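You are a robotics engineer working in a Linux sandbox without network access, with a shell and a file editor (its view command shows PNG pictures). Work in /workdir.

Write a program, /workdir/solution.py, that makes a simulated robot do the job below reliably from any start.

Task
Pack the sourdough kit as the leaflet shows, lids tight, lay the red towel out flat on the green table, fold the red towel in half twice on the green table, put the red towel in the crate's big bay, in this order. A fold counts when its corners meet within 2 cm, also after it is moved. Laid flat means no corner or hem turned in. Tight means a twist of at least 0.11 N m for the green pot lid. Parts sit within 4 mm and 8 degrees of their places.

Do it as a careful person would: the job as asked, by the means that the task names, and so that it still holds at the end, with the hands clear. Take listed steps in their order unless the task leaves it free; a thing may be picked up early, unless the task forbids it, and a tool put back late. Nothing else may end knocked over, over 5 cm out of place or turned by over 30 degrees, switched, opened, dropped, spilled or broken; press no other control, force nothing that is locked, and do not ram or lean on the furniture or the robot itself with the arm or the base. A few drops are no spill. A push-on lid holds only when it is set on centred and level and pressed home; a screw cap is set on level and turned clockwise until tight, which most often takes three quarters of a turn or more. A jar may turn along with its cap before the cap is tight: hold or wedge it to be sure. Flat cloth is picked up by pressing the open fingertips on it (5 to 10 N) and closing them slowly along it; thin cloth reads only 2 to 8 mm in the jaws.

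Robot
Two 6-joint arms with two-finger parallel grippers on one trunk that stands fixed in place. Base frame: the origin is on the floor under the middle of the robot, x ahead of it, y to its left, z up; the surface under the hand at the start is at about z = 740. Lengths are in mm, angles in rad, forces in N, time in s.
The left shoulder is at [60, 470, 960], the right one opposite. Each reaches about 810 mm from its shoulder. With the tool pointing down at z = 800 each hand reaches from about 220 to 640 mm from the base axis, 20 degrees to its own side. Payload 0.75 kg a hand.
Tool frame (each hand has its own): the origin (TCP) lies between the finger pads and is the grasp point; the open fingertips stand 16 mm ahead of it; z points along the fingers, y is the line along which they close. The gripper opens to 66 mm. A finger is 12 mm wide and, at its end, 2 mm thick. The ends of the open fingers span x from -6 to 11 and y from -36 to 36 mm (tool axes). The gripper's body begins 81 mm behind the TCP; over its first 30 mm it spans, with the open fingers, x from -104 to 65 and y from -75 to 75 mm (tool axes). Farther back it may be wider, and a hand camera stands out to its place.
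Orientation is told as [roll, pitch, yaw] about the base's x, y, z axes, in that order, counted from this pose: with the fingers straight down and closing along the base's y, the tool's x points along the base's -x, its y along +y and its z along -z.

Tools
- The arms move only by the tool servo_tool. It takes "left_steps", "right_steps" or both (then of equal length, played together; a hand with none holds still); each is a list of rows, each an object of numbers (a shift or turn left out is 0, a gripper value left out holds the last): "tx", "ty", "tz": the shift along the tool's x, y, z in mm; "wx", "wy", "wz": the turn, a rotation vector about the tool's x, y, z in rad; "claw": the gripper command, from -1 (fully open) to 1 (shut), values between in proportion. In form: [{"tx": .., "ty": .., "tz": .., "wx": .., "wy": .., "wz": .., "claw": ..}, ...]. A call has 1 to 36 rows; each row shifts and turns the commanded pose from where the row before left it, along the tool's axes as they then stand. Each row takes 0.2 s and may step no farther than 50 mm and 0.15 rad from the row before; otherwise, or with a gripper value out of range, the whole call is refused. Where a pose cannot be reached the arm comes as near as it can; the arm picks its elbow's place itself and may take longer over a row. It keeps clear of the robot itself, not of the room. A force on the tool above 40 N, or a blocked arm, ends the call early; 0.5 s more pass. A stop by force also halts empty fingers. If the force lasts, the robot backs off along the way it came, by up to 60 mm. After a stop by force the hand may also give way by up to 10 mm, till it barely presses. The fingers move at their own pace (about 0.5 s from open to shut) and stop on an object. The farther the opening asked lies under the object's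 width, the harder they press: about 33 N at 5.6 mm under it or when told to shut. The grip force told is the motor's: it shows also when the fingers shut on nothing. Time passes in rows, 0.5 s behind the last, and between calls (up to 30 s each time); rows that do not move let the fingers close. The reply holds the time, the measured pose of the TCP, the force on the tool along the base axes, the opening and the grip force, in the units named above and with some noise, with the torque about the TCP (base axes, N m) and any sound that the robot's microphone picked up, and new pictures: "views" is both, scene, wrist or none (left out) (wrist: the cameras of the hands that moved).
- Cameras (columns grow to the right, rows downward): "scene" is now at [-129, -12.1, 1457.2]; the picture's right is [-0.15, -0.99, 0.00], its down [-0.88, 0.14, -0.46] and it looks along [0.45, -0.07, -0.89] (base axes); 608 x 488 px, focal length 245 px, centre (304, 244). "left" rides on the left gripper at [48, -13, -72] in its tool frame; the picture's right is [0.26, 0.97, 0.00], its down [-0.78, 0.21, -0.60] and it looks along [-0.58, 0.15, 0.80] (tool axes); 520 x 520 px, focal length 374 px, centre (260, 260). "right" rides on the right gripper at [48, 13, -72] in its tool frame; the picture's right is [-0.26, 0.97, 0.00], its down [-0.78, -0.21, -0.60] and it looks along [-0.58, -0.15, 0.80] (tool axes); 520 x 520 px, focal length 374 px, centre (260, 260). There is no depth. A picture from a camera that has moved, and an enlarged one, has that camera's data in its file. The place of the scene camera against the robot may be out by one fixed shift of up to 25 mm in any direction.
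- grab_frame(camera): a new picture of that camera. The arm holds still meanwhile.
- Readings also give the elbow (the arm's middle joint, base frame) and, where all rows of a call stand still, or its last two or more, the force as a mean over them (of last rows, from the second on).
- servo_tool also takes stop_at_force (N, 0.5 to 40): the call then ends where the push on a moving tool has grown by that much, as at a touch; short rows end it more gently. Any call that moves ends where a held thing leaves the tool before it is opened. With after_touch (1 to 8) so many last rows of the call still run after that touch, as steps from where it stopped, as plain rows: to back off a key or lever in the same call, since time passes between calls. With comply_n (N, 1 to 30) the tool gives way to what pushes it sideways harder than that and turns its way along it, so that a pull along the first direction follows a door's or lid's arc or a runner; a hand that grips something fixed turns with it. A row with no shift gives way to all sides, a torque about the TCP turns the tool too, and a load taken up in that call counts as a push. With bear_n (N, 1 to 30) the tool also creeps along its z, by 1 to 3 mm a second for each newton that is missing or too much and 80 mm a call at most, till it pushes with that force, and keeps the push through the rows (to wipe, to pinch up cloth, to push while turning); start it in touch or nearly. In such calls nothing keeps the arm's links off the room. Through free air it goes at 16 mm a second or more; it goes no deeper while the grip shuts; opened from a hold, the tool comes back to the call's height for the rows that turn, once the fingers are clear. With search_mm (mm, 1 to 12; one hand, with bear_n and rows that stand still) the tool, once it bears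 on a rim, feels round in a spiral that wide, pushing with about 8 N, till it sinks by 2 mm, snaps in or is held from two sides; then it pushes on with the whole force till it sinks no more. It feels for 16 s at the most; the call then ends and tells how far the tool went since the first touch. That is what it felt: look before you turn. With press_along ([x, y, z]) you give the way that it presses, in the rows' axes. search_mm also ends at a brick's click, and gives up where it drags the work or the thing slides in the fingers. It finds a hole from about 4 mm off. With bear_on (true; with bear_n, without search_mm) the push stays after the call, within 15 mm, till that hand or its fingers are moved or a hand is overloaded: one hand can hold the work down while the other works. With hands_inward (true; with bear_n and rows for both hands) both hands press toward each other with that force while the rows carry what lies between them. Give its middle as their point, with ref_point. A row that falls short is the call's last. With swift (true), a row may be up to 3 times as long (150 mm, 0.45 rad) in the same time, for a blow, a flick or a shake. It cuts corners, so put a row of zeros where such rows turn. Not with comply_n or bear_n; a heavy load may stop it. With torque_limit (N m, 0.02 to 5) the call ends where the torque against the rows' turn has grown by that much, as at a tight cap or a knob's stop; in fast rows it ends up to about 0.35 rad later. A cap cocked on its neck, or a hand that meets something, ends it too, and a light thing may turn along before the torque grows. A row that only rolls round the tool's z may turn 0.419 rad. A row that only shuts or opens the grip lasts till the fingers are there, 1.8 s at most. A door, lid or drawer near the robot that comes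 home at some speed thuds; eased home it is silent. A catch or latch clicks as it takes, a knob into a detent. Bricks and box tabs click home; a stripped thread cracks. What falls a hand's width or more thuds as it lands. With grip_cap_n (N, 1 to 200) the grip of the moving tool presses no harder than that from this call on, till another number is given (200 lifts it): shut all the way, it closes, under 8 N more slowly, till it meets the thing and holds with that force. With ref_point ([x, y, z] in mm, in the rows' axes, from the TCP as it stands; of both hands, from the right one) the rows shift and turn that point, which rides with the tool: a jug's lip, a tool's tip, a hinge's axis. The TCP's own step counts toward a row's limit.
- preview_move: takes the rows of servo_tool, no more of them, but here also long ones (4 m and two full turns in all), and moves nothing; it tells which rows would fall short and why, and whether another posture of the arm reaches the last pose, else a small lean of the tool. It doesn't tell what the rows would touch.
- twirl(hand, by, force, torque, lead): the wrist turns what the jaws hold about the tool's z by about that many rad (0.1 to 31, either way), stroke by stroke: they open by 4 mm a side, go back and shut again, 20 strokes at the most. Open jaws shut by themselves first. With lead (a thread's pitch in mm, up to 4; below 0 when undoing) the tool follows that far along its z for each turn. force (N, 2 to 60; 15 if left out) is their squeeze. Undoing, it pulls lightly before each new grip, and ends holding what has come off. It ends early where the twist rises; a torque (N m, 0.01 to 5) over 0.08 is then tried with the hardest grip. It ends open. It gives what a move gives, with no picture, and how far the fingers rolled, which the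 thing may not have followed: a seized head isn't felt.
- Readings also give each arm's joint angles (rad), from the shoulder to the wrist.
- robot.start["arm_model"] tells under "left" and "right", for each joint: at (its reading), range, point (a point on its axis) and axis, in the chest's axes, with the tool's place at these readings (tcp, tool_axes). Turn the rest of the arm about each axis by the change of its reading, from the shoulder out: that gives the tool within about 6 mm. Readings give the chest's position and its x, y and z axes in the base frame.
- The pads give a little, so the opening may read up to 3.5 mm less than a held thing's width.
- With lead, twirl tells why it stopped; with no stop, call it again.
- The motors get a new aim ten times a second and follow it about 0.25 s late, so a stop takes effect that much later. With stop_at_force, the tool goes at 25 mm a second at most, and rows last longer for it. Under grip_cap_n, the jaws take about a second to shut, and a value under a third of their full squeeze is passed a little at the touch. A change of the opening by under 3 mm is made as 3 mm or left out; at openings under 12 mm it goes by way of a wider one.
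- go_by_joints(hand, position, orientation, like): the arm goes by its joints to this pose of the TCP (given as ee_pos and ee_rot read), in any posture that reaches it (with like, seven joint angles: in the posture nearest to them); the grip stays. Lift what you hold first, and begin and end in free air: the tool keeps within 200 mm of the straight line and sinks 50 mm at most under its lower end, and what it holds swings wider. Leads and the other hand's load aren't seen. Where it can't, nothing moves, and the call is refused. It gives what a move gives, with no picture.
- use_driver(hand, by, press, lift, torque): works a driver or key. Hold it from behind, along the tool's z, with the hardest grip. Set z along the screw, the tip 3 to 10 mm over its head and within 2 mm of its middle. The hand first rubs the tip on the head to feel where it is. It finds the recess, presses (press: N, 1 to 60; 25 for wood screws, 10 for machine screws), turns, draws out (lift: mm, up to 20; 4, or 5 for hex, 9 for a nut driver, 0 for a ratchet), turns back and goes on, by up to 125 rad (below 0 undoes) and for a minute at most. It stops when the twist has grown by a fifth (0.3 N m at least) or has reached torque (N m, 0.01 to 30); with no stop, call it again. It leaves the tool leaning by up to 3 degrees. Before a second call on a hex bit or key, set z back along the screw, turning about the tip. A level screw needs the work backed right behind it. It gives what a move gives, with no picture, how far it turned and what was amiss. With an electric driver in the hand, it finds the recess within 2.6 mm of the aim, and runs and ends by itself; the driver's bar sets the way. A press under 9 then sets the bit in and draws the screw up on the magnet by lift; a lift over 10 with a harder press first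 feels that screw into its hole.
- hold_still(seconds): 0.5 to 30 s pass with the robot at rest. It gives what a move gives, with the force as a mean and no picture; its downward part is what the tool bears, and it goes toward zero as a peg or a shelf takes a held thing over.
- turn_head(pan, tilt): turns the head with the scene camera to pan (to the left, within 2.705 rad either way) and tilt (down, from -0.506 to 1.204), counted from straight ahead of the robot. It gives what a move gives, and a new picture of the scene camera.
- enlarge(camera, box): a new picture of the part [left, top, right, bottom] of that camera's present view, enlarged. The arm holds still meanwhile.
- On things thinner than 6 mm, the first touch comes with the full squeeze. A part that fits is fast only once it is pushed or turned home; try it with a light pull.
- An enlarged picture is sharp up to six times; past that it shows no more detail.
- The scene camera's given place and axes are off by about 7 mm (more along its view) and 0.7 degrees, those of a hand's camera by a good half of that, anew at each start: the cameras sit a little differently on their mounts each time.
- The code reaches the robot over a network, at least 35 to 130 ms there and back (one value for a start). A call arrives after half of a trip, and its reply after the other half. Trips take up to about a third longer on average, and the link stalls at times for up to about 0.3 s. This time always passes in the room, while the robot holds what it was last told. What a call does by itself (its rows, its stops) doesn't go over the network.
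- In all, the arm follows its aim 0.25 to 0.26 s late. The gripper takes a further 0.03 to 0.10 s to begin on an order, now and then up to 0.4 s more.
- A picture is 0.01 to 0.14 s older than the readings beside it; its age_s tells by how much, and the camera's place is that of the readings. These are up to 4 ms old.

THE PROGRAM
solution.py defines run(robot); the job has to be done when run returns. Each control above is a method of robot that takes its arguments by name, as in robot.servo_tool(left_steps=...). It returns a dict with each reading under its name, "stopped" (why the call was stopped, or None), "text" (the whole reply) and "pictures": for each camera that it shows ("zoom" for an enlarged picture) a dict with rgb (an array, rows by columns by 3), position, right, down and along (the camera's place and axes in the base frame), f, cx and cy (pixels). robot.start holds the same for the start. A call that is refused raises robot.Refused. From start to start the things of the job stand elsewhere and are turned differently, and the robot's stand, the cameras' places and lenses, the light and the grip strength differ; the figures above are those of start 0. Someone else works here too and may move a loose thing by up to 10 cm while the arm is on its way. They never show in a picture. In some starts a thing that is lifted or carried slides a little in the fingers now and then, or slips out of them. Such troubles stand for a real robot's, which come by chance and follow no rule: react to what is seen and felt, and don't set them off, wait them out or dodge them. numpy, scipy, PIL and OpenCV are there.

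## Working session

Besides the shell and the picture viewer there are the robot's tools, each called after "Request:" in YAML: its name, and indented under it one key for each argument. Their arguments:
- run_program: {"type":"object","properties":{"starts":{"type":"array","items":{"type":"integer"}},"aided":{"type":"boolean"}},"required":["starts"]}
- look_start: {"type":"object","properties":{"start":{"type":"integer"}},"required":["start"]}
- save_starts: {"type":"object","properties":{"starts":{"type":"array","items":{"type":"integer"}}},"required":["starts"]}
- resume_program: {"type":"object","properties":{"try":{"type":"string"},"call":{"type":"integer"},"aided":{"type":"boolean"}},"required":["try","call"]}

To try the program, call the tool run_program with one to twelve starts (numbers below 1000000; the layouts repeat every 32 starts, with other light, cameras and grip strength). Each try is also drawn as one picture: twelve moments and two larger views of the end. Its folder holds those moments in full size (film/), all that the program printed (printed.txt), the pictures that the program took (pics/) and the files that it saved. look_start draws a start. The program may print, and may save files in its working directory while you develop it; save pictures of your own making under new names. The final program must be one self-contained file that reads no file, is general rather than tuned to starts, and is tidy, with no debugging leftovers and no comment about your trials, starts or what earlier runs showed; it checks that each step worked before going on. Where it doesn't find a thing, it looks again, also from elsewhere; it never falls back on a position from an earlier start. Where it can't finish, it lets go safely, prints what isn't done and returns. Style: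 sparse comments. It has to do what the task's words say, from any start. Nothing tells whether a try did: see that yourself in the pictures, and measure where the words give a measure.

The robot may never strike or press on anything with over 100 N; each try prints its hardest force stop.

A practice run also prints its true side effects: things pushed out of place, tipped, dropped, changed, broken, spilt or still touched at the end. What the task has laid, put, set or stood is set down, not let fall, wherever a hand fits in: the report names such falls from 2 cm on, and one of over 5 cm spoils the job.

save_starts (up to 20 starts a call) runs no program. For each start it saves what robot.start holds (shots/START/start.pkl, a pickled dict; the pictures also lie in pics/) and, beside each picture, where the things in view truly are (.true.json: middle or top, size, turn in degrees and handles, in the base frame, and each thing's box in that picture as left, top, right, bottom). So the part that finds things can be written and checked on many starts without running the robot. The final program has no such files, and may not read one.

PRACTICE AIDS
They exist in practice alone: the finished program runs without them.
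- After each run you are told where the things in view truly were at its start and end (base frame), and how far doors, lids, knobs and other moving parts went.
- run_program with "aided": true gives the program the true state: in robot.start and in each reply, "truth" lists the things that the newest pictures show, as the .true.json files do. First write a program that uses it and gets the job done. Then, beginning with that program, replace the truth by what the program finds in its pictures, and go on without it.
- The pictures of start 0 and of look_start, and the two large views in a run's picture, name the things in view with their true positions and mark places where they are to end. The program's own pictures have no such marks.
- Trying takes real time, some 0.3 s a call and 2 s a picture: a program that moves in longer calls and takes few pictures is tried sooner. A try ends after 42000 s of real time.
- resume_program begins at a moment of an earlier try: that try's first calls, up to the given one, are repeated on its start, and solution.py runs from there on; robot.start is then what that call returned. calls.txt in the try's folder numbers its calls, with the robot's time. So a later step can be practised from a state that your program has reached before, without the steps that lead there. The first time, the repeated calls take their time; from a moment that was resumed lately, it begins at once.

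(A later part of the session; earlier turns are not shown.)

Request:
run_program:
  starts: [0,3,8,10,11,15,22,25]
  aided: true

```text
start 0: the program ran to its end; ended at 863 s after 683 calls; force stops 0; side effects: none; picture: runs/014_start0/film.png
truly, at the start (base frame, mm): sourdough kit crate middle [567.0, -420.0, 758.0], turned -146.0 degrees; starter pot middle [504.0, 285.0, 771.0], turned 110.0 degrees; flour pot middle [333.0, 466.0, 768.0], turned -43.0 degrees; seed pot middle [601.0, 205.0, 765.0], turned 9.0 degrees; salt pot middle [330.0, 351.0, 762.0], turned -121.0 degrees; round flour brush middle [403.0, 417.0, 768.0], turned -93.0 degrees; small bowl scraper middle [411.0, 307.0, 776.0], turned -72.0 degrees; green pot lid middle [308.0, 278.0, 747.0], turned 84.0 degrees; yellow pot lid middle [496.0, 99.0, 747.0], turned 173.0 degrees; purple pot lid middle [533.0, 443.0, 747.0], turned -25.0 degrees; blue pot lid middle [357.0, 114.0, 747.0], turned 46.0 degrees; red towel middle [414.0, -28.0, 757.0], its own corners [[471.0, 8.0, 741.0], [531.0, -96.0, 743.0], [353.0, -21.0, 748.0], [348.0, 95.0, 752.0]], 26% lying open; green table top [600.0, -70.0, 740.0], turned -90.0 degrees; crate's big bay top [601.0, -472.0, 745.0], turned -146.0 degrees; scraper rest middle [411.0, 307.0, 749.0], turned -72.0 degrees
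truly, at the end (base frame, mm): sourdough kit crate middle [602.0, -444.0, 758.0], turned -133.0 degrees; starter pot middle [538.0, -278.0, 776.0], turned -161.0 degrees; flour pot middle [486.0, -333.0, 773.0], turned -87.0 degrees; seed pot middle [432.0, -390.0, 770.0], turned -80.0 degrees; salt pot middle [481.0, -435.0, 767.0], turned -135.0 degrees; round flour brush middle [590.0, -318.0, 773.0], turned -152.0 degrees; small bowl scraper middle [534.0, -381.0, 775.0], turned 47.0 degrees; green pot lid middle [538.0, -278.0, 804.0], turned 72.0 degrees; yellow pot lid middle [486.0, -333.0, 798.0], turned 142.0 degrees; purple pot lid middle [432.0, -390.0, 792.0], turned -101.0 degrees; blue pot lid middle [481.0, -435.0, 786.0], turned 17.0 degrees; red towel middle [414.0, -28.0, 757.0], its own corners [[471.0, 8.0, 741.0], [531.0, -96.0, 743.0], [353.0, -21.0, 748.0], [349.0, 96.0, 750.0]], 26% lying open; green table top [600.0, -70.0, 740.0], turned -90.0 degrees; crate's big bay top [647.0, -487.0, 745.0], turned -133.0 degrees; scraper rest middle [410.0, 307.0, 749.0], turned -72.0 degrees

start 3: the program ran to its end; ended at 594 s after 496 calls; force stops 0; side effects: none; picture: runs/014_start3/film.png
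truly, at the start (base frame, mm): sourdough kit crate middle [553.0, -454.0, 758.0], turned -15.0 degrees; starter pot middle [492.0, 58.0, 771.0], turned -172.0 degrees; flour pot middle [417.0, 151.0, 768.0], turned -70.0 degrees; seed pot middle [634.0, 300.0, 765.0], turned -140.0 degrees; salt pot middle [343.0, 327.0, 762.0], turned -47.0 degrees; round flour brush middle [576.0, 410.0, 768.0], turned -9.0 degrees; small bowl scraper middle [324.0, 230.0, 776.0], turned -57.0 degrees; green pot lid middle [390.0, 41.0, 747.0], turned -91.0 degrees; yellow pot lid middle [670.0, -132.0, 747.0], turned 71.0 degrees; purple pot lid middle [652.0, 188.0, 747.0], turned -23.0 degrees; blue pot lid middle [312.0, 136.0, 747.0], turned 120.0 degrees; red towel middle [430.0, -118.0, 759.0], its own corners [[481.0, -69.0, 741.0], [550.0, -166.0, 741.0], [351.0, -127.0, 741.0], [335.0, -5.0, 751.0]], 27% lying open; green table top [600.0, -120.0, 740.0], turned -90.0 degrees; crate's big bay top [569.0, -394.0, 745.0], turned -15.0 degrees; scraper rest middle [324.0, 230.0, 749.0], turned -57.0 degrees
truly, at the end (base frame, mm): sourdough kit crate middle [593.0, -384.0, 758.0], turned -38.0 degrees; starter pot middle [506.0, 53.0, 771.0], turned -169.0 degrees; flour pot middle [458.0, 162.0, 768.0], turned -51.0 degrees; seed pot middle [634.0, 300.0, 765.0], turned -140.0 degrees; salt pot middle [343.0, 327.0, 762.0], turned -47.0 degrees; round flour brush middle [468.0, 81.0, 759.0], turned -18.0 degrees; small bowl scraper middle [535.0, -456.0, 775.0], turned -38.0 degrees; green pot lid middle [390.0, 34.0, 747.0], turned -88.0 degrees; yellow pot lid middle [670.0, -132.0, 747.0], turned 71.0 degrees; purple pot lid middle [652.0, 188.0, 747.0], turned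 -23.0 degrees; blue pot lid middle [312.0, 136.0, 747.0], turned 120.0 degrees; red towel middle [430.0, -118.0, 759.0], its own corners [[481.0, -69.0, 741.0], [550.0, -166.0, 741.0], [351.0, -127.0, 741.0], [335.0, -5.0, 751.0]], 27% lying open; green table top [600.0, -120.0, 740.0], turned -90.0 degrees; crate's big bay top [632.0, -335.0, 745.0], turned -38.0 degrees

start 8: the program ran to its end; ended at 813 s after 666 calls; force stops 0; side effects: none; picture: runs/014_start8/film.png
truly, at the start (base frame, mm): sourdough kit crate middle [599.0, -342.0, 758.0], turned 177.0 degrees; starter pot middle [485.0, 340.0, 771.0], turned -82.0 degrees; flour pot middle [532.0, -10.0, 768.0], turned -88.0 degrees; seed pot middle [508.0, 231.0, 765.0], turned -36.0 degrees; salt pot middle [465.0, 74.0, 762.0], turned -63.0 degrees; round flour brush middle [553.0, 134.0, 768.0], turned -136.0 degrees; small bowl scraper middle [402.0, 276.0, 776.0], turned -67.0 degrees; green pot lid middle [271.0, 423.0, 747.0], turned 40.0 degrees; yellow pot lid middle [298.0, 165.0, 747.0], turned -15.0 degrees; purple pot lid middle [571.0, 352.0, 747.0], turned -26.0 degrees; blue pot lid middle [501.0, 445.0, 747.0], turned 120.0 degrees; red towel middle [380.0, -68.0, 759.0], its own corners [[431.0, -19.0, 741.0], [500.0, -116.0, 741.0], [301.0, -77.0, 741.0], [285.0, 45.0, 751.0]], 27% lying open; green table top [550.0, -70.0, 740.0], turned -90.0 degrees; crate's big bay top [596.0, -403.0, 745.0], turned 177.0 degrees; scraper rest middle [402.0, 276.0, 749.0], turned -67.0 degrees
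truly, at the end (base frame, mm): sourdough kit crate middle [439.0, -386.0, 758.0], turned 158.0 degrees; starter pot middle [571.0, -267.0, 776.0], turned 28.0 degrees; flour pot middle [500.0, -237.0, 773.0], turned -157.0 degrees; seed pot middle [427.0, -207.0, 770.0], turned 31.0 degrees; salt pot middle [402.0, -269.0, 767.0], turned -142.0 degrees; round flour brush middle [550.0, -328.0, 773.0], turned -111.0 degrees; small bowl scraper middle [475.0, -301.0, 775.0], turned 158.0 degrees; green pot lid middle [571.0, -267.0, 804.0], turned -163.0 degrees; yellow pot lid middle [500.0, -237.0, 798.0], turned -83.0 degrees; purple pot lid middle [427.0, -207.0, 792.0], turned -94.0 degrees; blue pot lid middle [402.0, -269.0, 786.0], turned 8.0 degrees; red towel middle [380.0, -68.0, 759.0], its own corners [[431.0, -19.0, 741.0], [500.0, -116.0, 741.0], [301.0, -77.0, 741.0], [285.0, 45.0, 751.0]], 27% lying open; green table top [550.0, -70.0, 740.0], turned -90.0 degrees; crate's big bay top [416.0, -444.0, 745.0], turned 158.0 degrees; scraper rest middle [400.0, 275.0, 749.0], turned -68.0 degrees

start 10: the program ran to its end; ended at 886 s after 708 calls; force stops 2, the hardest at 40 N; side effects: none; picture: runs/014_start10/film.png
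truly, at the start (base frame, mm): sourdough kit crate middle [568.0, -272.0, 758.0], turned 57.0 degrees; starter pot middle [577.0, 436.0, 771.0], turned -83.0 degrees; flour pot middle [328.0, 559.0, 768.0], turned 99.0 degrees; seed pot middle [663.0, 446.0, 765.0], turned -128.0 degrees; salt pot middle [674.0, 184.0, 762.0], turned -143.0 degrees; round flour brush middle [582.0, 232.0, 768.0], turned -7.0 degrees; small bowl scraper middle [305.0, 435.0, 776.0], turned -86.0 degrees; green pot lid middle [409.0, 451.0, 747.0], turned -75.0 degrees; yellow pot lid middle [494.0, 332.0, 747.0], turned 78.0 degrees; purple pot lid middle [353.0, 287.0, 747.0], turned -14.0 degrees; blue pot lid middle [599.0, 100.0, 747.0], turned 80.0 degrees; red towel middle [406.0, 58.0, 758.0], its own corners [[461.0, 75.0, 741.0], [524.0, 0.0, 759.0], [342.0, 39.0, 741.0], [322.0, 189.0, 741.0]], 29% lying open; green table top [600.0, 80.0, 740.0], turned -90.0 degrees; crate's big bay top [516.0, -238.0, 745.0], turned 57.0 degrees; scraper rest middle [305.0, 435.0, 749.0], turned -86.0 degrees
truly, at the end (base frame, mm): sourdough kit crate middle [464.0, -298.0, 758.0], turned 39.0 degrees; starter pot middle [503.0, -471.0, 776.0], turned -10.0 degrees; flour pot middle [565.0, -424.0, 773.0], turned 32.0 degrees; seed pot middle [626.0, -374.0, 770.0], turned 120.0 degrees; salt pot middle [585.0, -323.0, 767.0], turned 57.0 degrees; round flour brush middle [459.0, -423.0, 773.0], turned -88.0 degrees; small bowl scraper middle [523.0, -370.0, 775.0], turned 39.0 degrees; green pot lid middle [503.0, -471.0, 804.0], turned 87.0 degrees; yellow pot lid middle [565.0, -424.0, 798.0], turned -18.0 degrees; purple pot lid middle [626.0, -374.0, 792.0], turned 160.0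 degrees; blue pot lid middle [585.0, -323.0, 786.0], turned -33.0 degrees; red towel middle [406.0, 58.0, 758.0], its own corners [[461.0, 75.0, 741.0], [524.0, 0.0, 759.0], [342.0, 39.0, 741.0], [322.0, 189.0, 741.0]], 29% lying open; green table top [600.0, 80.0, 740.0], turned -90.0 degrees; crate's big bay top [425.0, -249.0, 745.0], turned 39.0 degrees; scraper rest middle [308.0, 435.0, 749.0], turned -87.0 degrees

start 11: the program ran to its end; ended at 385 s after 345 calls; force stops 0; side effects: none; picture: runs/014_start11/film.png
truly, at the start (base frame, mm): sourdough kit crate middle [723.0, -288.0, 758.0], turned -143.0 degrees; starter pot middle [570.0, 463.0, 771.0], turned -125.0 degrees; flour pot middle [460.0, 553.0, 768.0], turned 88.0 degrees; seed pot middle [589.0, 577.0, 765.0], turned 176.0 degrees; salt pot middle [582.0, 272.0, 762.0], turned 130.0 degrees; round flour brush middle [508.0, 181.0, 768.0], turned 80.0 degrees; small bowl scraper middle [498.0, 305.0, 776.0], turned -110.0 degrees; green pot lid middle [412.0, 402.0, 747.0], turned -19.0 degrees; yellow pot lid middle [363.0, 191.0, 747.0], turned 36.0 degrees; purple pot lid middle [370.0, 497.0, 747.0], turned 50.0 degrees; blue pot lid middle [367.0, 288.0, 747.0], turned 13.0 degrees; red towel middle [480.0, 32.0, 759.0], its own corners [[531.0, 81.0, 741.0], [600.0, -16.0, 741.0], [401.0, 23.0, 741.0], [385.0, 145.0, 751.0]], 27% lying open; green table top [650.0, 30.0, 740.0], turned -90.0 degrees; crate's big bay top [760.0, -338.0, 745.0], turned -143.0 degrees; scraper rest middle [498.0, 305.0, 749.0], turned -110.0 degrees; sourdough kit leaflet middle [789.0, 355.0, 873.0], turned -103.0 degrees
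truly, at the end (base frame, mm): sourdough kit crate middle [432.0, -300.0, 758.0], turned 180.0 degrees; starter pot middle [444.0, 181.0, 771.0], turned -170.0 degrees; flour pot middle [460.0, 553.0, 768.0], turned 88.0 degrees; seed pot middle [589.0, 577.0, 765.0], turned 176.0 degrees; salt pot middle [582.0, 272.0, 762.0], turned 130.0 degrees; round flour brush middle [514.0, -205.0, 773.0], turned 19.0 degrees; small bowl scraper middle [432.0, -206.0, 775.0], turned 0.0 degrees; green pot lid middle [412.0, 402.0, 747.0], turned -19.0 degrees; yellow pot lid middle [363.0, 191.0, 747.0], turned 36.0 degrees; purple pot lid middle [370.0, 497.0, 747.0], turned 50.0 degrees; blue pot lid middle [367.0, 288.0, 747.0], turned 13.0 degrees; red towel middle [480.0, 32.0, 759.0], its own corners [[531.0, 81.0, 741.0], [600.0, -16.0, 741.0], [401.0, 23.0, 741.0], [385.0, 145.0, 751.0]], 27% lying open; green table top [650.0, 30.0, 740.0], turned -90.0 degrees; crate's big bay top [431.0, -362.0, 745.0], turned 180.0 degrees; scraper rest middle [498.0, 306.0, 749.0], turned -110.0 degrees

start 15: the program ran to its end; ended at 817 s after 697 calls; force stops 1, the hardest at 40 N; side effects: none; picture: runs/014_start15/film.png
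truly, at the start (base frame, mm): sourdough kit crate middle [576.0, -568.0, 758.0], turned 106.0 degrees; starter pot middle [321.0, 129.0, 771.0], turned -33.0 degrees; flour pot middle [365.0, -48.0, 768.0], turned 156.0 degrees; seed pot middle [621.0, 119.0, 765.0], turned -23.0 degrees; salt pot middle [392.0, 35.0, 762.0], turned 79.0 degrees; round flour brush middle [624.0, 12.0, 768.0], turned -46.0 degrees; small bowl scraper middle [455.0, 130.0, 776.0], turned -101.0 degrees; green pot lid middle [349.0, 302.0, 747.0], turned 32.0 degrees; yellow pot lid middle [436.0, 274.0, 747.0], turned 78.0 degrees; purple pot lid middle [527.0, -11.0, 747.0], turned 130.0 degrees; blue pot lid middle [649.0, -114.0, 747.0], turned 165.0 degrees; red towel middle [420.0, -238.0, 757.0], its own corners [[467.0, -209.0, 741.0], [547.0, -256.0, 746.0], [344.0, -270.0, 741.0], [321.0, -144.0, 741.0]], 28% lying open; green table top [600.0, -220.0, 740.0], turned -90.0 degrees; crate's big bay top [516.0, -585.0, 745.0], turned 106.0 degrees
truly, at the end (base frame, mm): sourdough kit crate middle [442.0, -514.0, 758.0], turned 93.0 degrees; starter pot middle [606.0, -583.0, 776.0], turned 109.0 degrees; flour pot middle [603.0, -504.0, 773.0], turned 70.0 degrees; seed pot middle [599.0, -427.0, 770.0], turned -110.0 degrees; salt pot middle [534.0, -431.0, 767.0], turned -37.0 degrees; round flour brush middle [542.0, -589.0, 773.0], turned 77.0 degrees; small bowl scraper middle [535.0, -507.0, 775.0], turned -87.0 degrees; green pot lid middle [606.0, -583.0, 804.0], turned -50.0 degrees; yellow pot lid middle [603.0, -504.0, 798.0], turned -55.0 degrees; purple pot lid middle [599.0, -427.0, 792.0], turned 74.0 degrees; blue pot lid middle [534.0, -431.0, 786.0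], turned 93.0 degrees; red towel middle [420.0, -238.0, 757.0], its own corners [[467.0, -209.0, 741.0], [547.0, -256.0, 746.0], [344.0, -270.0, 741.0], [321.0, -144.0, 741.0]], 28% lying open; green table top [600.0, -220.0, 740.0], turned -90.0 degrees; crate's big bay top [380.0, -517.0, 745.0], turned 93.0 degrees

start 22: the program ran to its end; ended at 907 s after 743 calls; force stops 0; side effects: none; picture: runs/014_start22/film.png
truly, at the start (base frame, mm): sourdough kit crate middle [525.0, -515.0, 758.0], turned 180.0 degrees; starter pot middle [608.0, 69.0, 771.0], turned 156.0 degrees; flour pot middle [675.0, -157.0, 768.0], turned 171.0 degrees; seed pot middle [490.0, 357.0, 765.0], turned 122.0 degrees; salt pot middle [613.0, 162.0, 762.0], turned 88.0 degrees; round flour brush middle [378.0, 231.0, 768.0], turned 169.0 degrees; small bowl scraper middle [353.0, 123.0, 776.0], turned -84.0 degrees; green pot lid middle [390.0, 303.0, 747.0], turned -5.0 degrees; yellow pot lid middle [524.0, -105.0, 747.0], turned -3.0 degrees; purple pot lid middle [556.0, 274.0, 747.0], turned 161.0 degrees; blue pot lid middle [258.0, 308.0, 747.0], turned -137.0 degrees; red towel middle [388.0, -181.0, 757.0], its own corners [[448.0, -111.0, 741.0], [517.0, -213.0, 745.0], [344.0, -190.0, 741.0], [311.0, -79.0, 742.0]], 28% lying open; green table top [550.0, -170.0, 740.0], turned -90.0 degrees; crate's big bay top [525.0, -577.0, 745.0], turned 180.0 degrees; scraper rest middle [353.0, 123.0, 749.0], turned -84.0 degrees
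truly, at the end (base frame, mm): sourdough kit crate middle [443.0, -475.0, 758.0], turned 158.0 degrees; starter pot middle [576.0, -356.0, 776.0], turned -79.0 degrees; flour pot middle [505.0, -326.0, 773.0], turned 119.0 degrees; seed pot middle [433.0, -296.0, 770.0], turned 39.0 degrees; salt pot middle [407.0, -357.0, 767.0], turned 5.0 degrees; round flour brush middle [555.0, -418.0, 773.0], turned 102.0 degrees; small bowl scraper middle [478.0, -389.0, 775.0], turned -22.0 degrees; green pot lid middle [576.0, -356.0, 804.0], turned -47.0 degrees; yellow pot lid middle [505.0, -326.0, 798.0], turned -11.0 degrees; purple pot lid middle [433.0, -296.0, 792.0], turned 94.0 degrees; blue pot lid middle [407.0, -357.0, 786.0], turned -99.0 degrees; red towel middle [388.0, -180.0, 757.0], its own corners [[448.0, -111.0, 741.0], [516.0, -213.0, 745.0], [344.0, -190.0, 741.0], [311.0, -79.0, 742.0]], 28% lying open; green table top [550.0, -170.0, 740.0], turned -90.0 degrees; crate's big bay top [420.0, -532.0, 745.0], turned 158.0 degrees

start 25: the program ran to its end; ended at 908 s after 730 calls; force stops 0; side effects: none; picture: runs/014_start25/film.png
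truly, at the start (base frame, mm): sourdough kit crate middle [510.0, -326.0, 758.0], turned 10.0 degrees; starter pot middle [543.0, 408.0, 771.0], turned -92.0 degrees; flour pot middle [418.0, 555.0, 768.0], turned 7.0 degrees; seed pot middle [624.0, -38.0, 765.0], turned -146.0 degrees; salt pot middle [527.0, 245.0, 762.0], turned 169.0 degrees; round flour brush middle [556.0, 111.0, 768.0], turned 45.0 degrees; small bowl scraper middle [444.0, 366.0, 776.0], turned -104.0 degrees; green pot lid middle [362.0, 474.0, 747.0], turned -27.0 degrees; yellow pot lid middle [515.0, 491.0, 747.0], turned 162.0 degrees; purple pot lid middle [382.0, 247.0, 747.0], turned -64.0 degrees; blue pot lid middle [270.0, 189.0, 747.0], turned -93.0 degrees; red towel middle [422.0, 44.0, 758.0], its own corners [[470.0, 84.0, 741.0], [540.0, -6.0, 747.0], [340.0, 28.0, 741.0], [365.0, 164.0, 742.0]], 26% lying open; green table top [600.0, 30.0, 740.0], turned -90.0 degrees; crate's big bay top [499.0, -264.0, 745.0], turned 10.0 degrees; scraper rest middle [444.0, 366.0, 749.0], turned -104.0 degrees
truly, at the end (base frame, mm): sourdough kit crate middle [609.0, -262.0, 758.0], turned -21.0 degrees; starter pot middle [477.0, -385.0, 776.0], turned -19.0 degrees; flour pot middle [551.0, -413.0, 773.0], turned -91.0 degrees; seed pot middle [624.0, -441.0, 770.0], turned -106.0 degrees; round flour brush middle [499.0, -321.0, 773.0], turned -27.0 degrees; small bowl scraper middle [576.0, -348.0, 775.0], turned -21.0 degrees; green pot lid middle [477.0, -385.0, 804.0], turned -72.0 degrees; yellow pot lid middle [551.0, -413.0, 798.0], turned 20.0 degrees; purple pot lid middle [624.0, -441.0, 792.0], turned -89.0 degrees; blue pot lid middle [647.0, -379.0, 786.0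], turned -75.0 degrees; red towel middle [422.0, 44.0, 758.0], its own corners [[470.0, 84.0, 741.0], [540.0, -6.0, 747.0], [340.0, 28.0, 741.0], [365.0, 164.0, 742.0]], 26% lying open; green table top [600.0, 30.0, 740.0], turned -90.0 degrees; crate's big bay top [631.0, -204.0, 745.0], turned -21.0 degrees; scraper rest middle [446.0, 366.0, 749.0], turned -104.0 degrees
```

```bash
cd /workdir; for s in 0 3 8 10 11 15 22 25; do echo "== $s"; grep -E "TROUBLE|END|  !" runs/014_start$s/out.txt | grep -v snap | cut -c1-200 | uniq -f2 -c | head -12; done; grep -E "turn|regrasp" runs/014_start0/out.txt | cut -c1-200
```

```text
== 0
      1 157 208s   ! servo_tool {'stopped': 'stopped in row 5 (left hand): the held thing left the tool; the commanded pose is now the measured one', 'stopped in row 5 (left hand)': 'the held thing left the t
      1 157 208s TROUBLE the green pot slipped out of the fingers
      1 683 863s END ['scraper', 'brush', 'green pot', 'yellow pot', 'purple pot', 'blue pot', 'green lid', 'yellow lid', 'purple lid', 'blue lid']
== 3
      1 106 144s   ! servo_tool {'stopped': 'stopped in row 18 (left hand): the held thing left the tool; the commanded pose is now the measured one', 'stopped in row 18 (left hand)': 'the held thing left the
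      1 106 144s TROUBLE the brush slipped out of the fingers
      1 126 168s   ! servo_tool {'stopped': 'stopped in row 3 (left hand): the held thing left the tool; the commanded pose is now the measured one', 'stopped in row 3 (left hand)': 'the held thing left the t
      1 126 168s TROUBLE the brush slipped out of the fingers
      1 146 191s   ! servo_tool {'stopped': 'stopped in row 3 (left hand): the held thing left the tool; the commanded pose is now the measured one', 'stopped in row 3 (left hand)': 'the held thing left the t
      1 146 191s TROUBLE the brush slipped out of the fingers
      1 165 214s TROUBLE the fingers missed the brush
      2 174 222s TROUBLE no hand can take the brush
      7 196 248s TROUBLE the fingers missed the brush
      1 342 429s   ! servo_tool {'stopped': 'stopped in row 3 (left hand): the held thing left the tool; the commanded pose is now the measured one', 'stopped in row 3 (left hand)': 'the held thing left the t
      1 342 429s TROUBLE the brush slipped out of the fingers
      5 351 436s TROUBLE no hand can take the brush
== 8
      1 105 131s TROUBLE the brush is no longer where it was
      1 666 812s END ['scraper', 'brush', 'green pot', 'yellow pot', 'purple pot', 'blue pot', 'green lid', 'yellow lid', 'purple lid', 'blue lid']
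== 10
      1 561 709s   ! servo_tool {'stopped': 'stopped in row 1 (left hand): the force on the tool passed its limit at 40 N (the readings are from after the stop); the commanded pose is now the measured one', '
      1 561 709s TROUBLE the fingers missed the purple lid
     10 562 710s   ! servo_tool {'stops so far': '1, the hardest at 40 N'}
      1 579 730s   ! servo_tool {'stopped': 'stopped in row 1 (left hand): the force on the tool passed its limit at 40 N (the readings are from after the stop); the commanded pose is now the measured one', '
    107 580 732s   ! servo_tool {'stops so far': '2, the hardest at 40 N'}
      1 708 886s END ['scraper', 'brush', 'green pot', 'yellow pot', 'purple pot', 'blue pot', 'green lid', 'yellow lid', 'purple lid', 'blue lid']
== 11
     26 186 268s TROUBLE no hand can take the green pot
      1 345 276s END ['scraper', 'brush']
== 15
      1 31 38s   ! servo_tool {'right hand out of reach, approached as far as the arm can': "row 12 (row 12: the arm would meet the robot's body; short by 5.0 mm and 0.0 rad)"}
      2 198 232s TROUBLE the crate keeps moving
      1 568 667s   ! servo_tool {'stopped': 'stopped in row 1 (left hand): the force on the tool passed its limit at 40 N (the readings are from after the stop); the commanded pose is now the measured one', '
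     64 569 668s   ! servo_tool {'stops so far': '1, the hardest at 40 N'}
      1 652 768s   ! servo_tool {'right hand out of reach, approached as far as the arm can': 'row 1 (row 1: joint 2 at its end (1 is at the shoulder); short by 6.0 mm and 0.0 rad)', 'stops so far': '1, the h
      1 652 768s TROUBLE the fingers do not pass the blue lid
      7 653 769s   ! servo_tool {'stops so far': '1, the hardest at 40 N'}
      1 667 787s   ! servo_tool {'right hand out of reach, approached as far as the arm can': 'row 1 (row 1: joint 2 at its end (1 is at the shoulder); short by 6.0 mm and 0.0 rad)', 'stops so far': '1, the h
     22 668 788s   ! servo_tool {'stops so far': '1, the hardest at 40 N'}
      1 697 817s END ['scraper', 'brush', 'green pot', 'yellow pot', 'purple pot', 'blue pot', 'green lid', 'yellow lid', 'purple lid', 'blue lid']
== 22
      1 662 800s TROUBLE the blue lid is no longer where it was
      1 743 906s END ['scraper', 'brush', 'green pot', 'yellow pot', 'purple pot', 'blue pot', 'green lid', 'yellow lid', 'purple lid', 'blue lid']
== 25
      1 115 167s TROUBLE the brush is no longer where it was
      1 249 331s   ! servo_tool {'stopped': 'stopped in row 5 (right hand): the held thing left the tool; the commanded pose is now the measured one', 'stopped in row 5 (right hand)': 'the held thing left the
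      1 249 331s TROUBLE the yellow pot slipped out of the fingers
      1 730 908s END ['scraper', 'brush', 'green pot', 'yellow pot', 'purple pot', 'blue pot', 'green lid', 'yellow lid', 'purple lid', 'blue lid']
441 570s   turn 0.50 [-0.8 -1.3 -0.8] [4.6, 2.2, 14.6] 0.08 8 [(32.0, 800.0, 0), (2.0, 745.0, 0)]
442 571s   turn 0.92 [-1.1 -2.4 -1.1] [-2.5, -1.7, 12.8] 0.06 5 [(8.0, 800.0, 0), (2.0, 745.0, 0)]
443 572s   turn 1.34 [-1.8 -3.6 -1.1] [-2.7, -0.8, 13.0] 0.11 9 [(-16.0, 800.0, 1), (2.0, 745.0, 1)]
444 573s   turn 1.76 [-2.2 -3.5 -1.1] [1.1, 0.0, 15.0] 0.12 7 [(-40.0, 800.0, 2), (1.0, 745.0, 2)]
445 574s   turn 2.18 [-3.1 -3.4 -0.9] [-6.6, -1.9, 14.9] 0.07 7 [(-64.0, 799.0, 2), (1.0, 745.0, 2)]
446 576s   turn 2.59 [-4.5 -3.2 -1. ] [-8.5, -3.2, 13.0] 0.08 12 [(-88.0, 799.0, 2), (2.0, 745.0, 2)]
453 586s   regrasp [ 2.3 -0.1 13.9]
456 590s   turn -2.13 [-0.7  0.4 -0.8] [-3.8, -1.9, 12.8] 0.06 8 [(-112.0, 799.0, 0), (2.0, 745.0, 0)]
457 591s   turn -1.72 [-1.2  0.8 -1. ] [0.4, 0.5, 12.8] 0.07 13 [(-135.0, 799.0, 0), (2.0, 745.0, 0)]
458 592s   turn -1.30 [-1.5  1.4 -1.1] [-0.9, 0.5, 14.2] 0.07 11 [(-159.0, 799.0, 0), (2.0, 745.0, 0)]
459 594s   turn -0.88 [-1.6  1.9 -1.5] [-1.8, -0.4, 13.8] 0.09 10 [(177.0, 799.0, 0), (2.0, 745.0, 0)]
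460 595s   turn -0.45 [-1.7  2.2 -1.5] [-0.5, 1.1, 12.9] 0.06 9 [(153.0, 798.0, 0), (2.0, 745.0, 0)]
461 596s   turn -0.04 [-1.3  2.4 -1.5] [4.9, 1.9, 11.8] 0.08 13 [(129.0, 798.0, 1), (1.0, 745.0, 0)]
462 597s   turn 0.39 [-1.1  2.3 -1.5] [3.8, 1.1, 10.7] 0.05 8 [(105.0, 798.0, 1), (0.0, 745.0, 1)]
463 598s   turn 0.81 [-0.2  2.  -1.6] [4.6, 1.4, 12.1] 0.07 7 [(81.0, 798.0, 0), (-1.0, 745.0, 0)]
464 600s   turn 1.22 [-0.8  0.8 -2. ] [0.2, -0.2, 11.0] 0.06 12 [(64.0, 798.0, 0), (-1.0, 745.0, 0)]
465 601s   turn 1.64 [-0.7  0.7 -2.3] [2.1, 0.8, 9.8] 0.08 12 [(40.0, 797.0, 0), (-1.0, 745.0, 0)]
466 602s   turn 2.06 [-0.8  0.6 -2.5] [1.5, 0.2, 10.0] 0.08 12 [(16.0, 797.0, 0), (-2.0, 745.0, 0)]
467 603s   turn 2.48 [-0.4  0.4 -2.6] [3.7, 1.1, 11.2] 0.1 15 [(-7.0, 797.0, 0), (-2.0, 745.0, 0)]
476 615s   regrasp [-0.3 -0.4  0.6]
479 619s   turn -2.18 [ 0.3  0.8 -0.6] [0.2, 0.0, 15.9] 0.09 10 [(-30.0, 797.0, 0), (-1.0, 745.0, 0)]
480 620s   turn -1.76 [ 0.5  1.3 -0.6] [3.4, 0.6, 14.3] 0.1 14 [(-55.0, 797.0, 1), (-1.0, 745.0, 1)]
481 622s   turn -1.34 [ 0.8  1.8 -0.8] [3.1, 2.5, 13.7] 0.08 12 [(-79.0, 796.0, 1), (-1.0, 745.0, 1)]
482 623s   turn -0.92 [ 1.2  1.7 -0.8] [7.9, 3.2, 13.2] 0.06 11 [(-103.0, 796.0, 1), (0.0, 745.0, 1)]
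483 624s   turn -0.51 [ 1.8  1.2 -0.8] [6.1, 0.8, 12.3] 0.27 21 [(-126.0, 796.0, 1), (-1.0, 745.0, 1)]
484 625s   turn -0.10 [ 2.5  0.3 -1.1] [5.8, 1.0, 11.8] 0.44 26 [(-149.0, 796.0, 1), (-22.0, 745.0, 1)]
485 626s   turn 0.32 [ 2.4 -0.3 -1.4] [4.3, 0.3, 12.1] 0.5 27 [(-173.0, 796.0, 1), (-45.0, 745.0, 1)]
486 628s   turn 0.75 [ 0.8 -0.5 -2.2] [1.4, -1.1, 13.0] 0.36 23 [(167.0, 796.0, 0), (-65.0, 745.0, 0)]
487 629s   turn 1.17 [ 0.6 -0.5 -2.4] [1.7, -0.6, 13.3] 0.39 26 [(144.0, 796.0, 0), (-89.0, 745.0, 0)]
488 630s   turn 1.59 [ 0.5 -1.  -2.3] [3.4, 0.2, 11.5] 0.31 17 [(120.0, 796.0, 0), (-113.0, 745.0, 0)]
489 631s   turn 2.01 [ 0.4 -0.9 -2.4] [6.3, 1.7, 11.0] 0.33 17 [(96.0, 796.0, 0), (-137.0, 745.0, 0)]
490 632s   turn 2.43 [ 0.3 -0.8 -2.5] [6.4, 0.9, 13.7] 0.34 22 [(72.0, 796.0, 0), (-160.0, 745.0, 0)]
```

```bash
cd /workdir && python3 - <<'E'
import re,ast
for s in (0,8,10,15,22,25):
    print('==',s)
    out=[];last=None;tot=0
    for l in open(f'runs/014_start{s}/out.txt'):
        if 'regrasp' in l: out.append('\n  R'+l.split('regrasp')[1].strip())
        m=re.search(r'turn (\S+) \[(.*?)\] \[(.*?)\] (\S+) (\S+) (\[.*\])',l)
        if m:
            t=ast.literal_eval(m[6]); rel=t[0][0]-t[1][0]
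            if last is not None: tot+=((last-rel+180)%360-180)
            last=rel
            out.append(f"{tot:.0f}/{t[0][1]-790:.0f}/{float(m[4])*100:.0f}/{m[5]}")
    print(' '.join(out))
E
grep -E "hop|TROUBLE|RAW|took|find brush" runs/014_start3/out.txt | head -24 | cut -c1-220; grep -E "hop|drag" runs/014_start11/out.txt | cut -c1-200; sed -n '/^555 /,/^580 /p' runs/014_start10/out.txt | grep -v "stops so\|find" | cut -c1-200
```

```text
== 0
0/10/8/8 24/10/6/5 48/10/11/9 71/10/12/7 95/9/7/7 120/9/8/12 
  R[ 2.3 -0.1 13.9] 144/9/6/8 167/9/7/13 191/9/7/11 215/9/9/10 239/8/6/9 262/8/8/13 285/8/5/8 308/8/7/7 325/8/6/12 349/7/8/12 372/7/8/12 395/7/10/15 
  R[-0.3 -0.4  0.6] 419/7/9/10 444/7/10/14 468/6/8/12 493/6/6/11 515/6/27/21 517/6/44/26 518/6/50/27 518/6/36/23 517/6/39/26 517/6/31/17 517/6/33/17 518/6/34/22
== 8
0/10/5/13 24/10/4/9 48/10/4/16 72/10/6/14 96/9/7/16 119/9/11/14 
  R[ 1.6 -0.1 10.7] 143/9/5/17 167/9/15/16 191/9/8/14 215/9/7/15 239/8/11/17 263/8/8/14 287/8/5/11 311/8/6/10 335/8/6/8 358/7/6/8 382/7/11/11 405/7/7/10 
  R[-0.7 -0.3 -2.3] 429/7/8/16 453/7/7/21 478/6/8/12 502/6/10/12 518/6/25/20 518/6/41/21 519/6/38/24 518/6/32/21 518/6/33/21 519/6/39/26 519/6/48/30 518/6/43/26
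== 10
0/10/4/7 24/10/10/10 48/10/9/16 72/10/11/15 97/9/11/16 122/9/15/19 
  R[ 0.4 -0.  -0.4] 144/9/6/21 169/9/8/17 192/9/9/19 216/9/10/20 240/8/8/16 264/8/9/16 286/8/9/16 310/8/12/19 333/8/16/16 357/7/10/18 381/7/9/19 404/7/7/15 
  R[ 1.5 -0.  -0.4] 428/7/10/20 451/7/15/20 475/6/8/17 499/6/17/15 519/6/37/23 519/6/39/32 518/6/43/30 519/6/42/27 518/6/40/23 518/6/35/23 518/6/29/20 519/6/37/27
== 15
0/10/7/4 24/10/10/8 47/10/9/7 70/10/7/4 94/10/9/1 
  R[ 0.4 -0.2  6.7] 117/9/12/3 142/9/10/6 166/9/14/9 190/9/7/5 214/9/9/9 237/8/7/10 260/8/10/8 283/8/10/5 307/8/4/5 330/8/5/4 354/7/7/2 378/7/7/7 
  R[-0.5  0.5 -1. ] 402/7/9/4 425/7/3/5 450/7/13/3 474/6/10/5 498/6/17/10 516/6/39/19 515/6/34/10 515/6/32/13 516/6/39/17 516/6/41/18 515/6/37/12 516/6/41/18
== 22
0/10/8/15 22/9/17/13 47/9/15/20 73/9/5/8 97/9/14/19 121/10/7/20 
  R[ 0.4  0.4 -0.1] 144/9/15/12 168/9/15/18 193/9/12/12 216/9/11/11 240/8/12/18 265/8/14/14 290/8/8/15 314/8/7/10 338/8/11/12 362/7/9/12 385/7/9/7 409/7/14/12 
  R[-0.7  0.1  9.9] 434/7/10/12 457/6/10/12 481/6/12/10 505/6/24/14 517/6/45/26 518/6/38/21 518/6/31/19 518/6/42/26 517/6/41/27 517/6/51/29
== 25
0/10/16/24 24/10/12/19 48/10/17/31 72/9/14/24 96/9/9/19 120/9/13/28 
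  R[ 1.  -0.  13.6] 144/9/9/19 167/9/15/21 191/9/13/20 215/9/12/18 239/8/15/20 263/8/13/24 287/8/16/26 311/8/14/23 334/8/14/21 358/7/18/23 382/7/13/24 406/7/13/26 
  R[-0.4  0.4 -1. ] 428/7/13/20 453/7/12/21 476/6/15/24 499/6/19/29 518/6/44/30 518/6/34/29 518/6/31/26 518/6/42/32 518/6/38/26 518/6/30/28 518/6/33/26 518/6/32/29
10 6s   find brush 0.87
42 46s   find brush 0.88
52 60s took scraper 2.9
61 80s took scraper 2.9
94 122s   find brush 0.88
94 122s hop brush [583.4 394.3 740. ] left lean 0 to [300. -24. 740.] cost 35
104 138s took brush 36.4
106 144s TROUBLE the brush slipped out of the fingers
106 144s   RAW {'name': 'round flour brush', 'centre': [382.0, 127.0, 759.0], 'size': [38.0, 38.0, 56.0], 'yaw': 37.0, 'tilt': 91, 'foot_top_z': [732.0, 786.0]}
115 151s   find brush 0.46
115 151s hop brush [375.6 116.4 740. ] left lean 0 to [300. -24. 740.] cost 36
125 166s took brush 36.4
126 168s TROUBLE the brush slipped out of the fingers
126 168s   RAW {'name': 'round flour brush', 'centre': [431.0, 125.0, 759.0], 'size': [38.0, 38.0, 56.0], 'yaw': 30.0, 'tilt': 91, 'foot_top_z': [733.0, 785.0]}
135 175s   find brush 0.56
135 175s hop brush [435.2 120.5 740. ] left lean 0 to [300. -24. 740.] cost 39
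145 190s took brush 35.3
146 191s TROUBLE the brush slipped out of the fingers
146 191s   RAW {'name': 'round flour brush', 'centre': [447.0, 99.0, 759.0], 'size': [38.0, 38.0, 56.0], 'yaw': 32.0, 'tilt': 91, 'foot_top_z': [733.0, 785.0]}
155 198s   find brush 0.48
155 198s hop brush [451.8  94.9 740. ] left lean 0 to [300. -24. 740.] cost 38
165 214s took brush 0.0
165 214s TROUBLE the fingers missed the brush
165 214s   RAW {'name': 'round flour brush', 'centre': [443.0, 96.0, 759.0], 'size': [38.0, 38.0, 56.0], 'yaw': -1.0, 'tilt': 90, 'foot_top_z': [732.0, 786.0]}
22 26s drag [ 592.5 -339.5  777.7] [-225.4   -0.2    0.    -0.     0.   -18.1] 192.46947293783748 44.94429068162199 crate to [ 492.8 -325.3  740. ]
42 51s drag [ 376.3 -384.7  777.7] [-78.9  68.1   0.    0.    0.  -17.5] 41.19209249654403 0 crate to [ 420.8 -298.7  740. ]
114 165s hop brush [492.6 183.8 740. ] left lean 0 to [332. 120. 740.] cost 62
132 196s hop brush [334.2 117.5 740. ] right lean 27 to None cost 29
167 239s hop green pot [555.9 466.8 740. ] left lean 0 to [428. 184. 740.] cost 386
555 704s      lower [-1.1  1.6  8.2] 0.0
556 705s      lower [-1.2  1.2  3.6] 0.4
557 705s      lower [ 0.7 -1.   3.1] 4.0
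558 706s      lower [ 1.3 -1.3  2.9] 6.8
559 707s      lower [ 1.5 -1.8  2.9] 9.1
559 707s taking purple lid [ 1.5 -1.8  2.9]
561 709s took purple lid 51.5
561 709s TROUBLE the fingers missed the purple lid
561 709s   RAW {'name': 'purple pot lid', 'centre': [353.0, 287.0, 747.0], 'size': [44.0, 44.0, 15.0], 'yaw': -14.0, 'tilt': 0, 'foot_top_z': [740.0, 755.0]}
570 716s   TRUE crate [464.0, -298.0, 758.0] tilt 0 yaw 39.0 est-true [ 1.  -0.8 -0. ] tilt 0.0 yaw 38.6 {}
570 716s hop purple lid [356.4 281.2 740. ] left lean 10 to [316. -88. 740.] cost 58
573 725s   sight left [-0.   0.   0.3 -0.   0.  -0. ] chi 0.6 held 0.00 {'purple lid': 0.9, 'table': 0.3}
573 725s   TRUE purple lid [353.0, 287.0, 747.0] tilt 0 yaw -14.0 est-true [0.1 0.4 0.2] tilt 0.0 yaw 0.0 {}
575 727s      lower [-0.4  0.1  8.5] 0.0
576 728s      lower [-1.  -0.3  4. ] 0.4
577 729s      lower [-0.3 -0.6  3.5] 4.4
578 729s      lower [-0.2 -1.2  3.4] 7.7
579 730s      lower [-0.6 -0.9  3.8] 10.8
579 730s taking purple lid [-0.6 -0.9  3.8]
```

```bash
cd /workdir && python3 -c "import mujoco" 2>&1 | tail -1; python3 - <<'E'
import cv2,glob,numpy as np
out=[]
for s in (0,8,10,15,22,25):
    f=sorted(glob.glob(f'runs/014_start{s}/d*_survey.jpg'))[-1]; I=cv2.imread(f)
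    out.append(cv2.resize(I,None,fx=.42,fy=.42,interpolation=cv2.INTER_AREA))
h=max(o.shape[0] for o in out); w=max(o.shape[1] for o in out)
out=[cv2.copyMakeBorder(o,0,h-o.shape[0],0,w-o.shape[1],0) for o in out]
cv2.imwrite('v/a.png',np.vstack([np.hstack(out[i:i+2]) for i in (0,2,4)]))
E
ls runs/014_start0/pics | tail -8
```

```text
733_zoom.json
733_zoom.png
734_zoom.json
734_zoom.png
735_zoom.json
735_zoom.png
736_zoom.json
736_zoom.png
```

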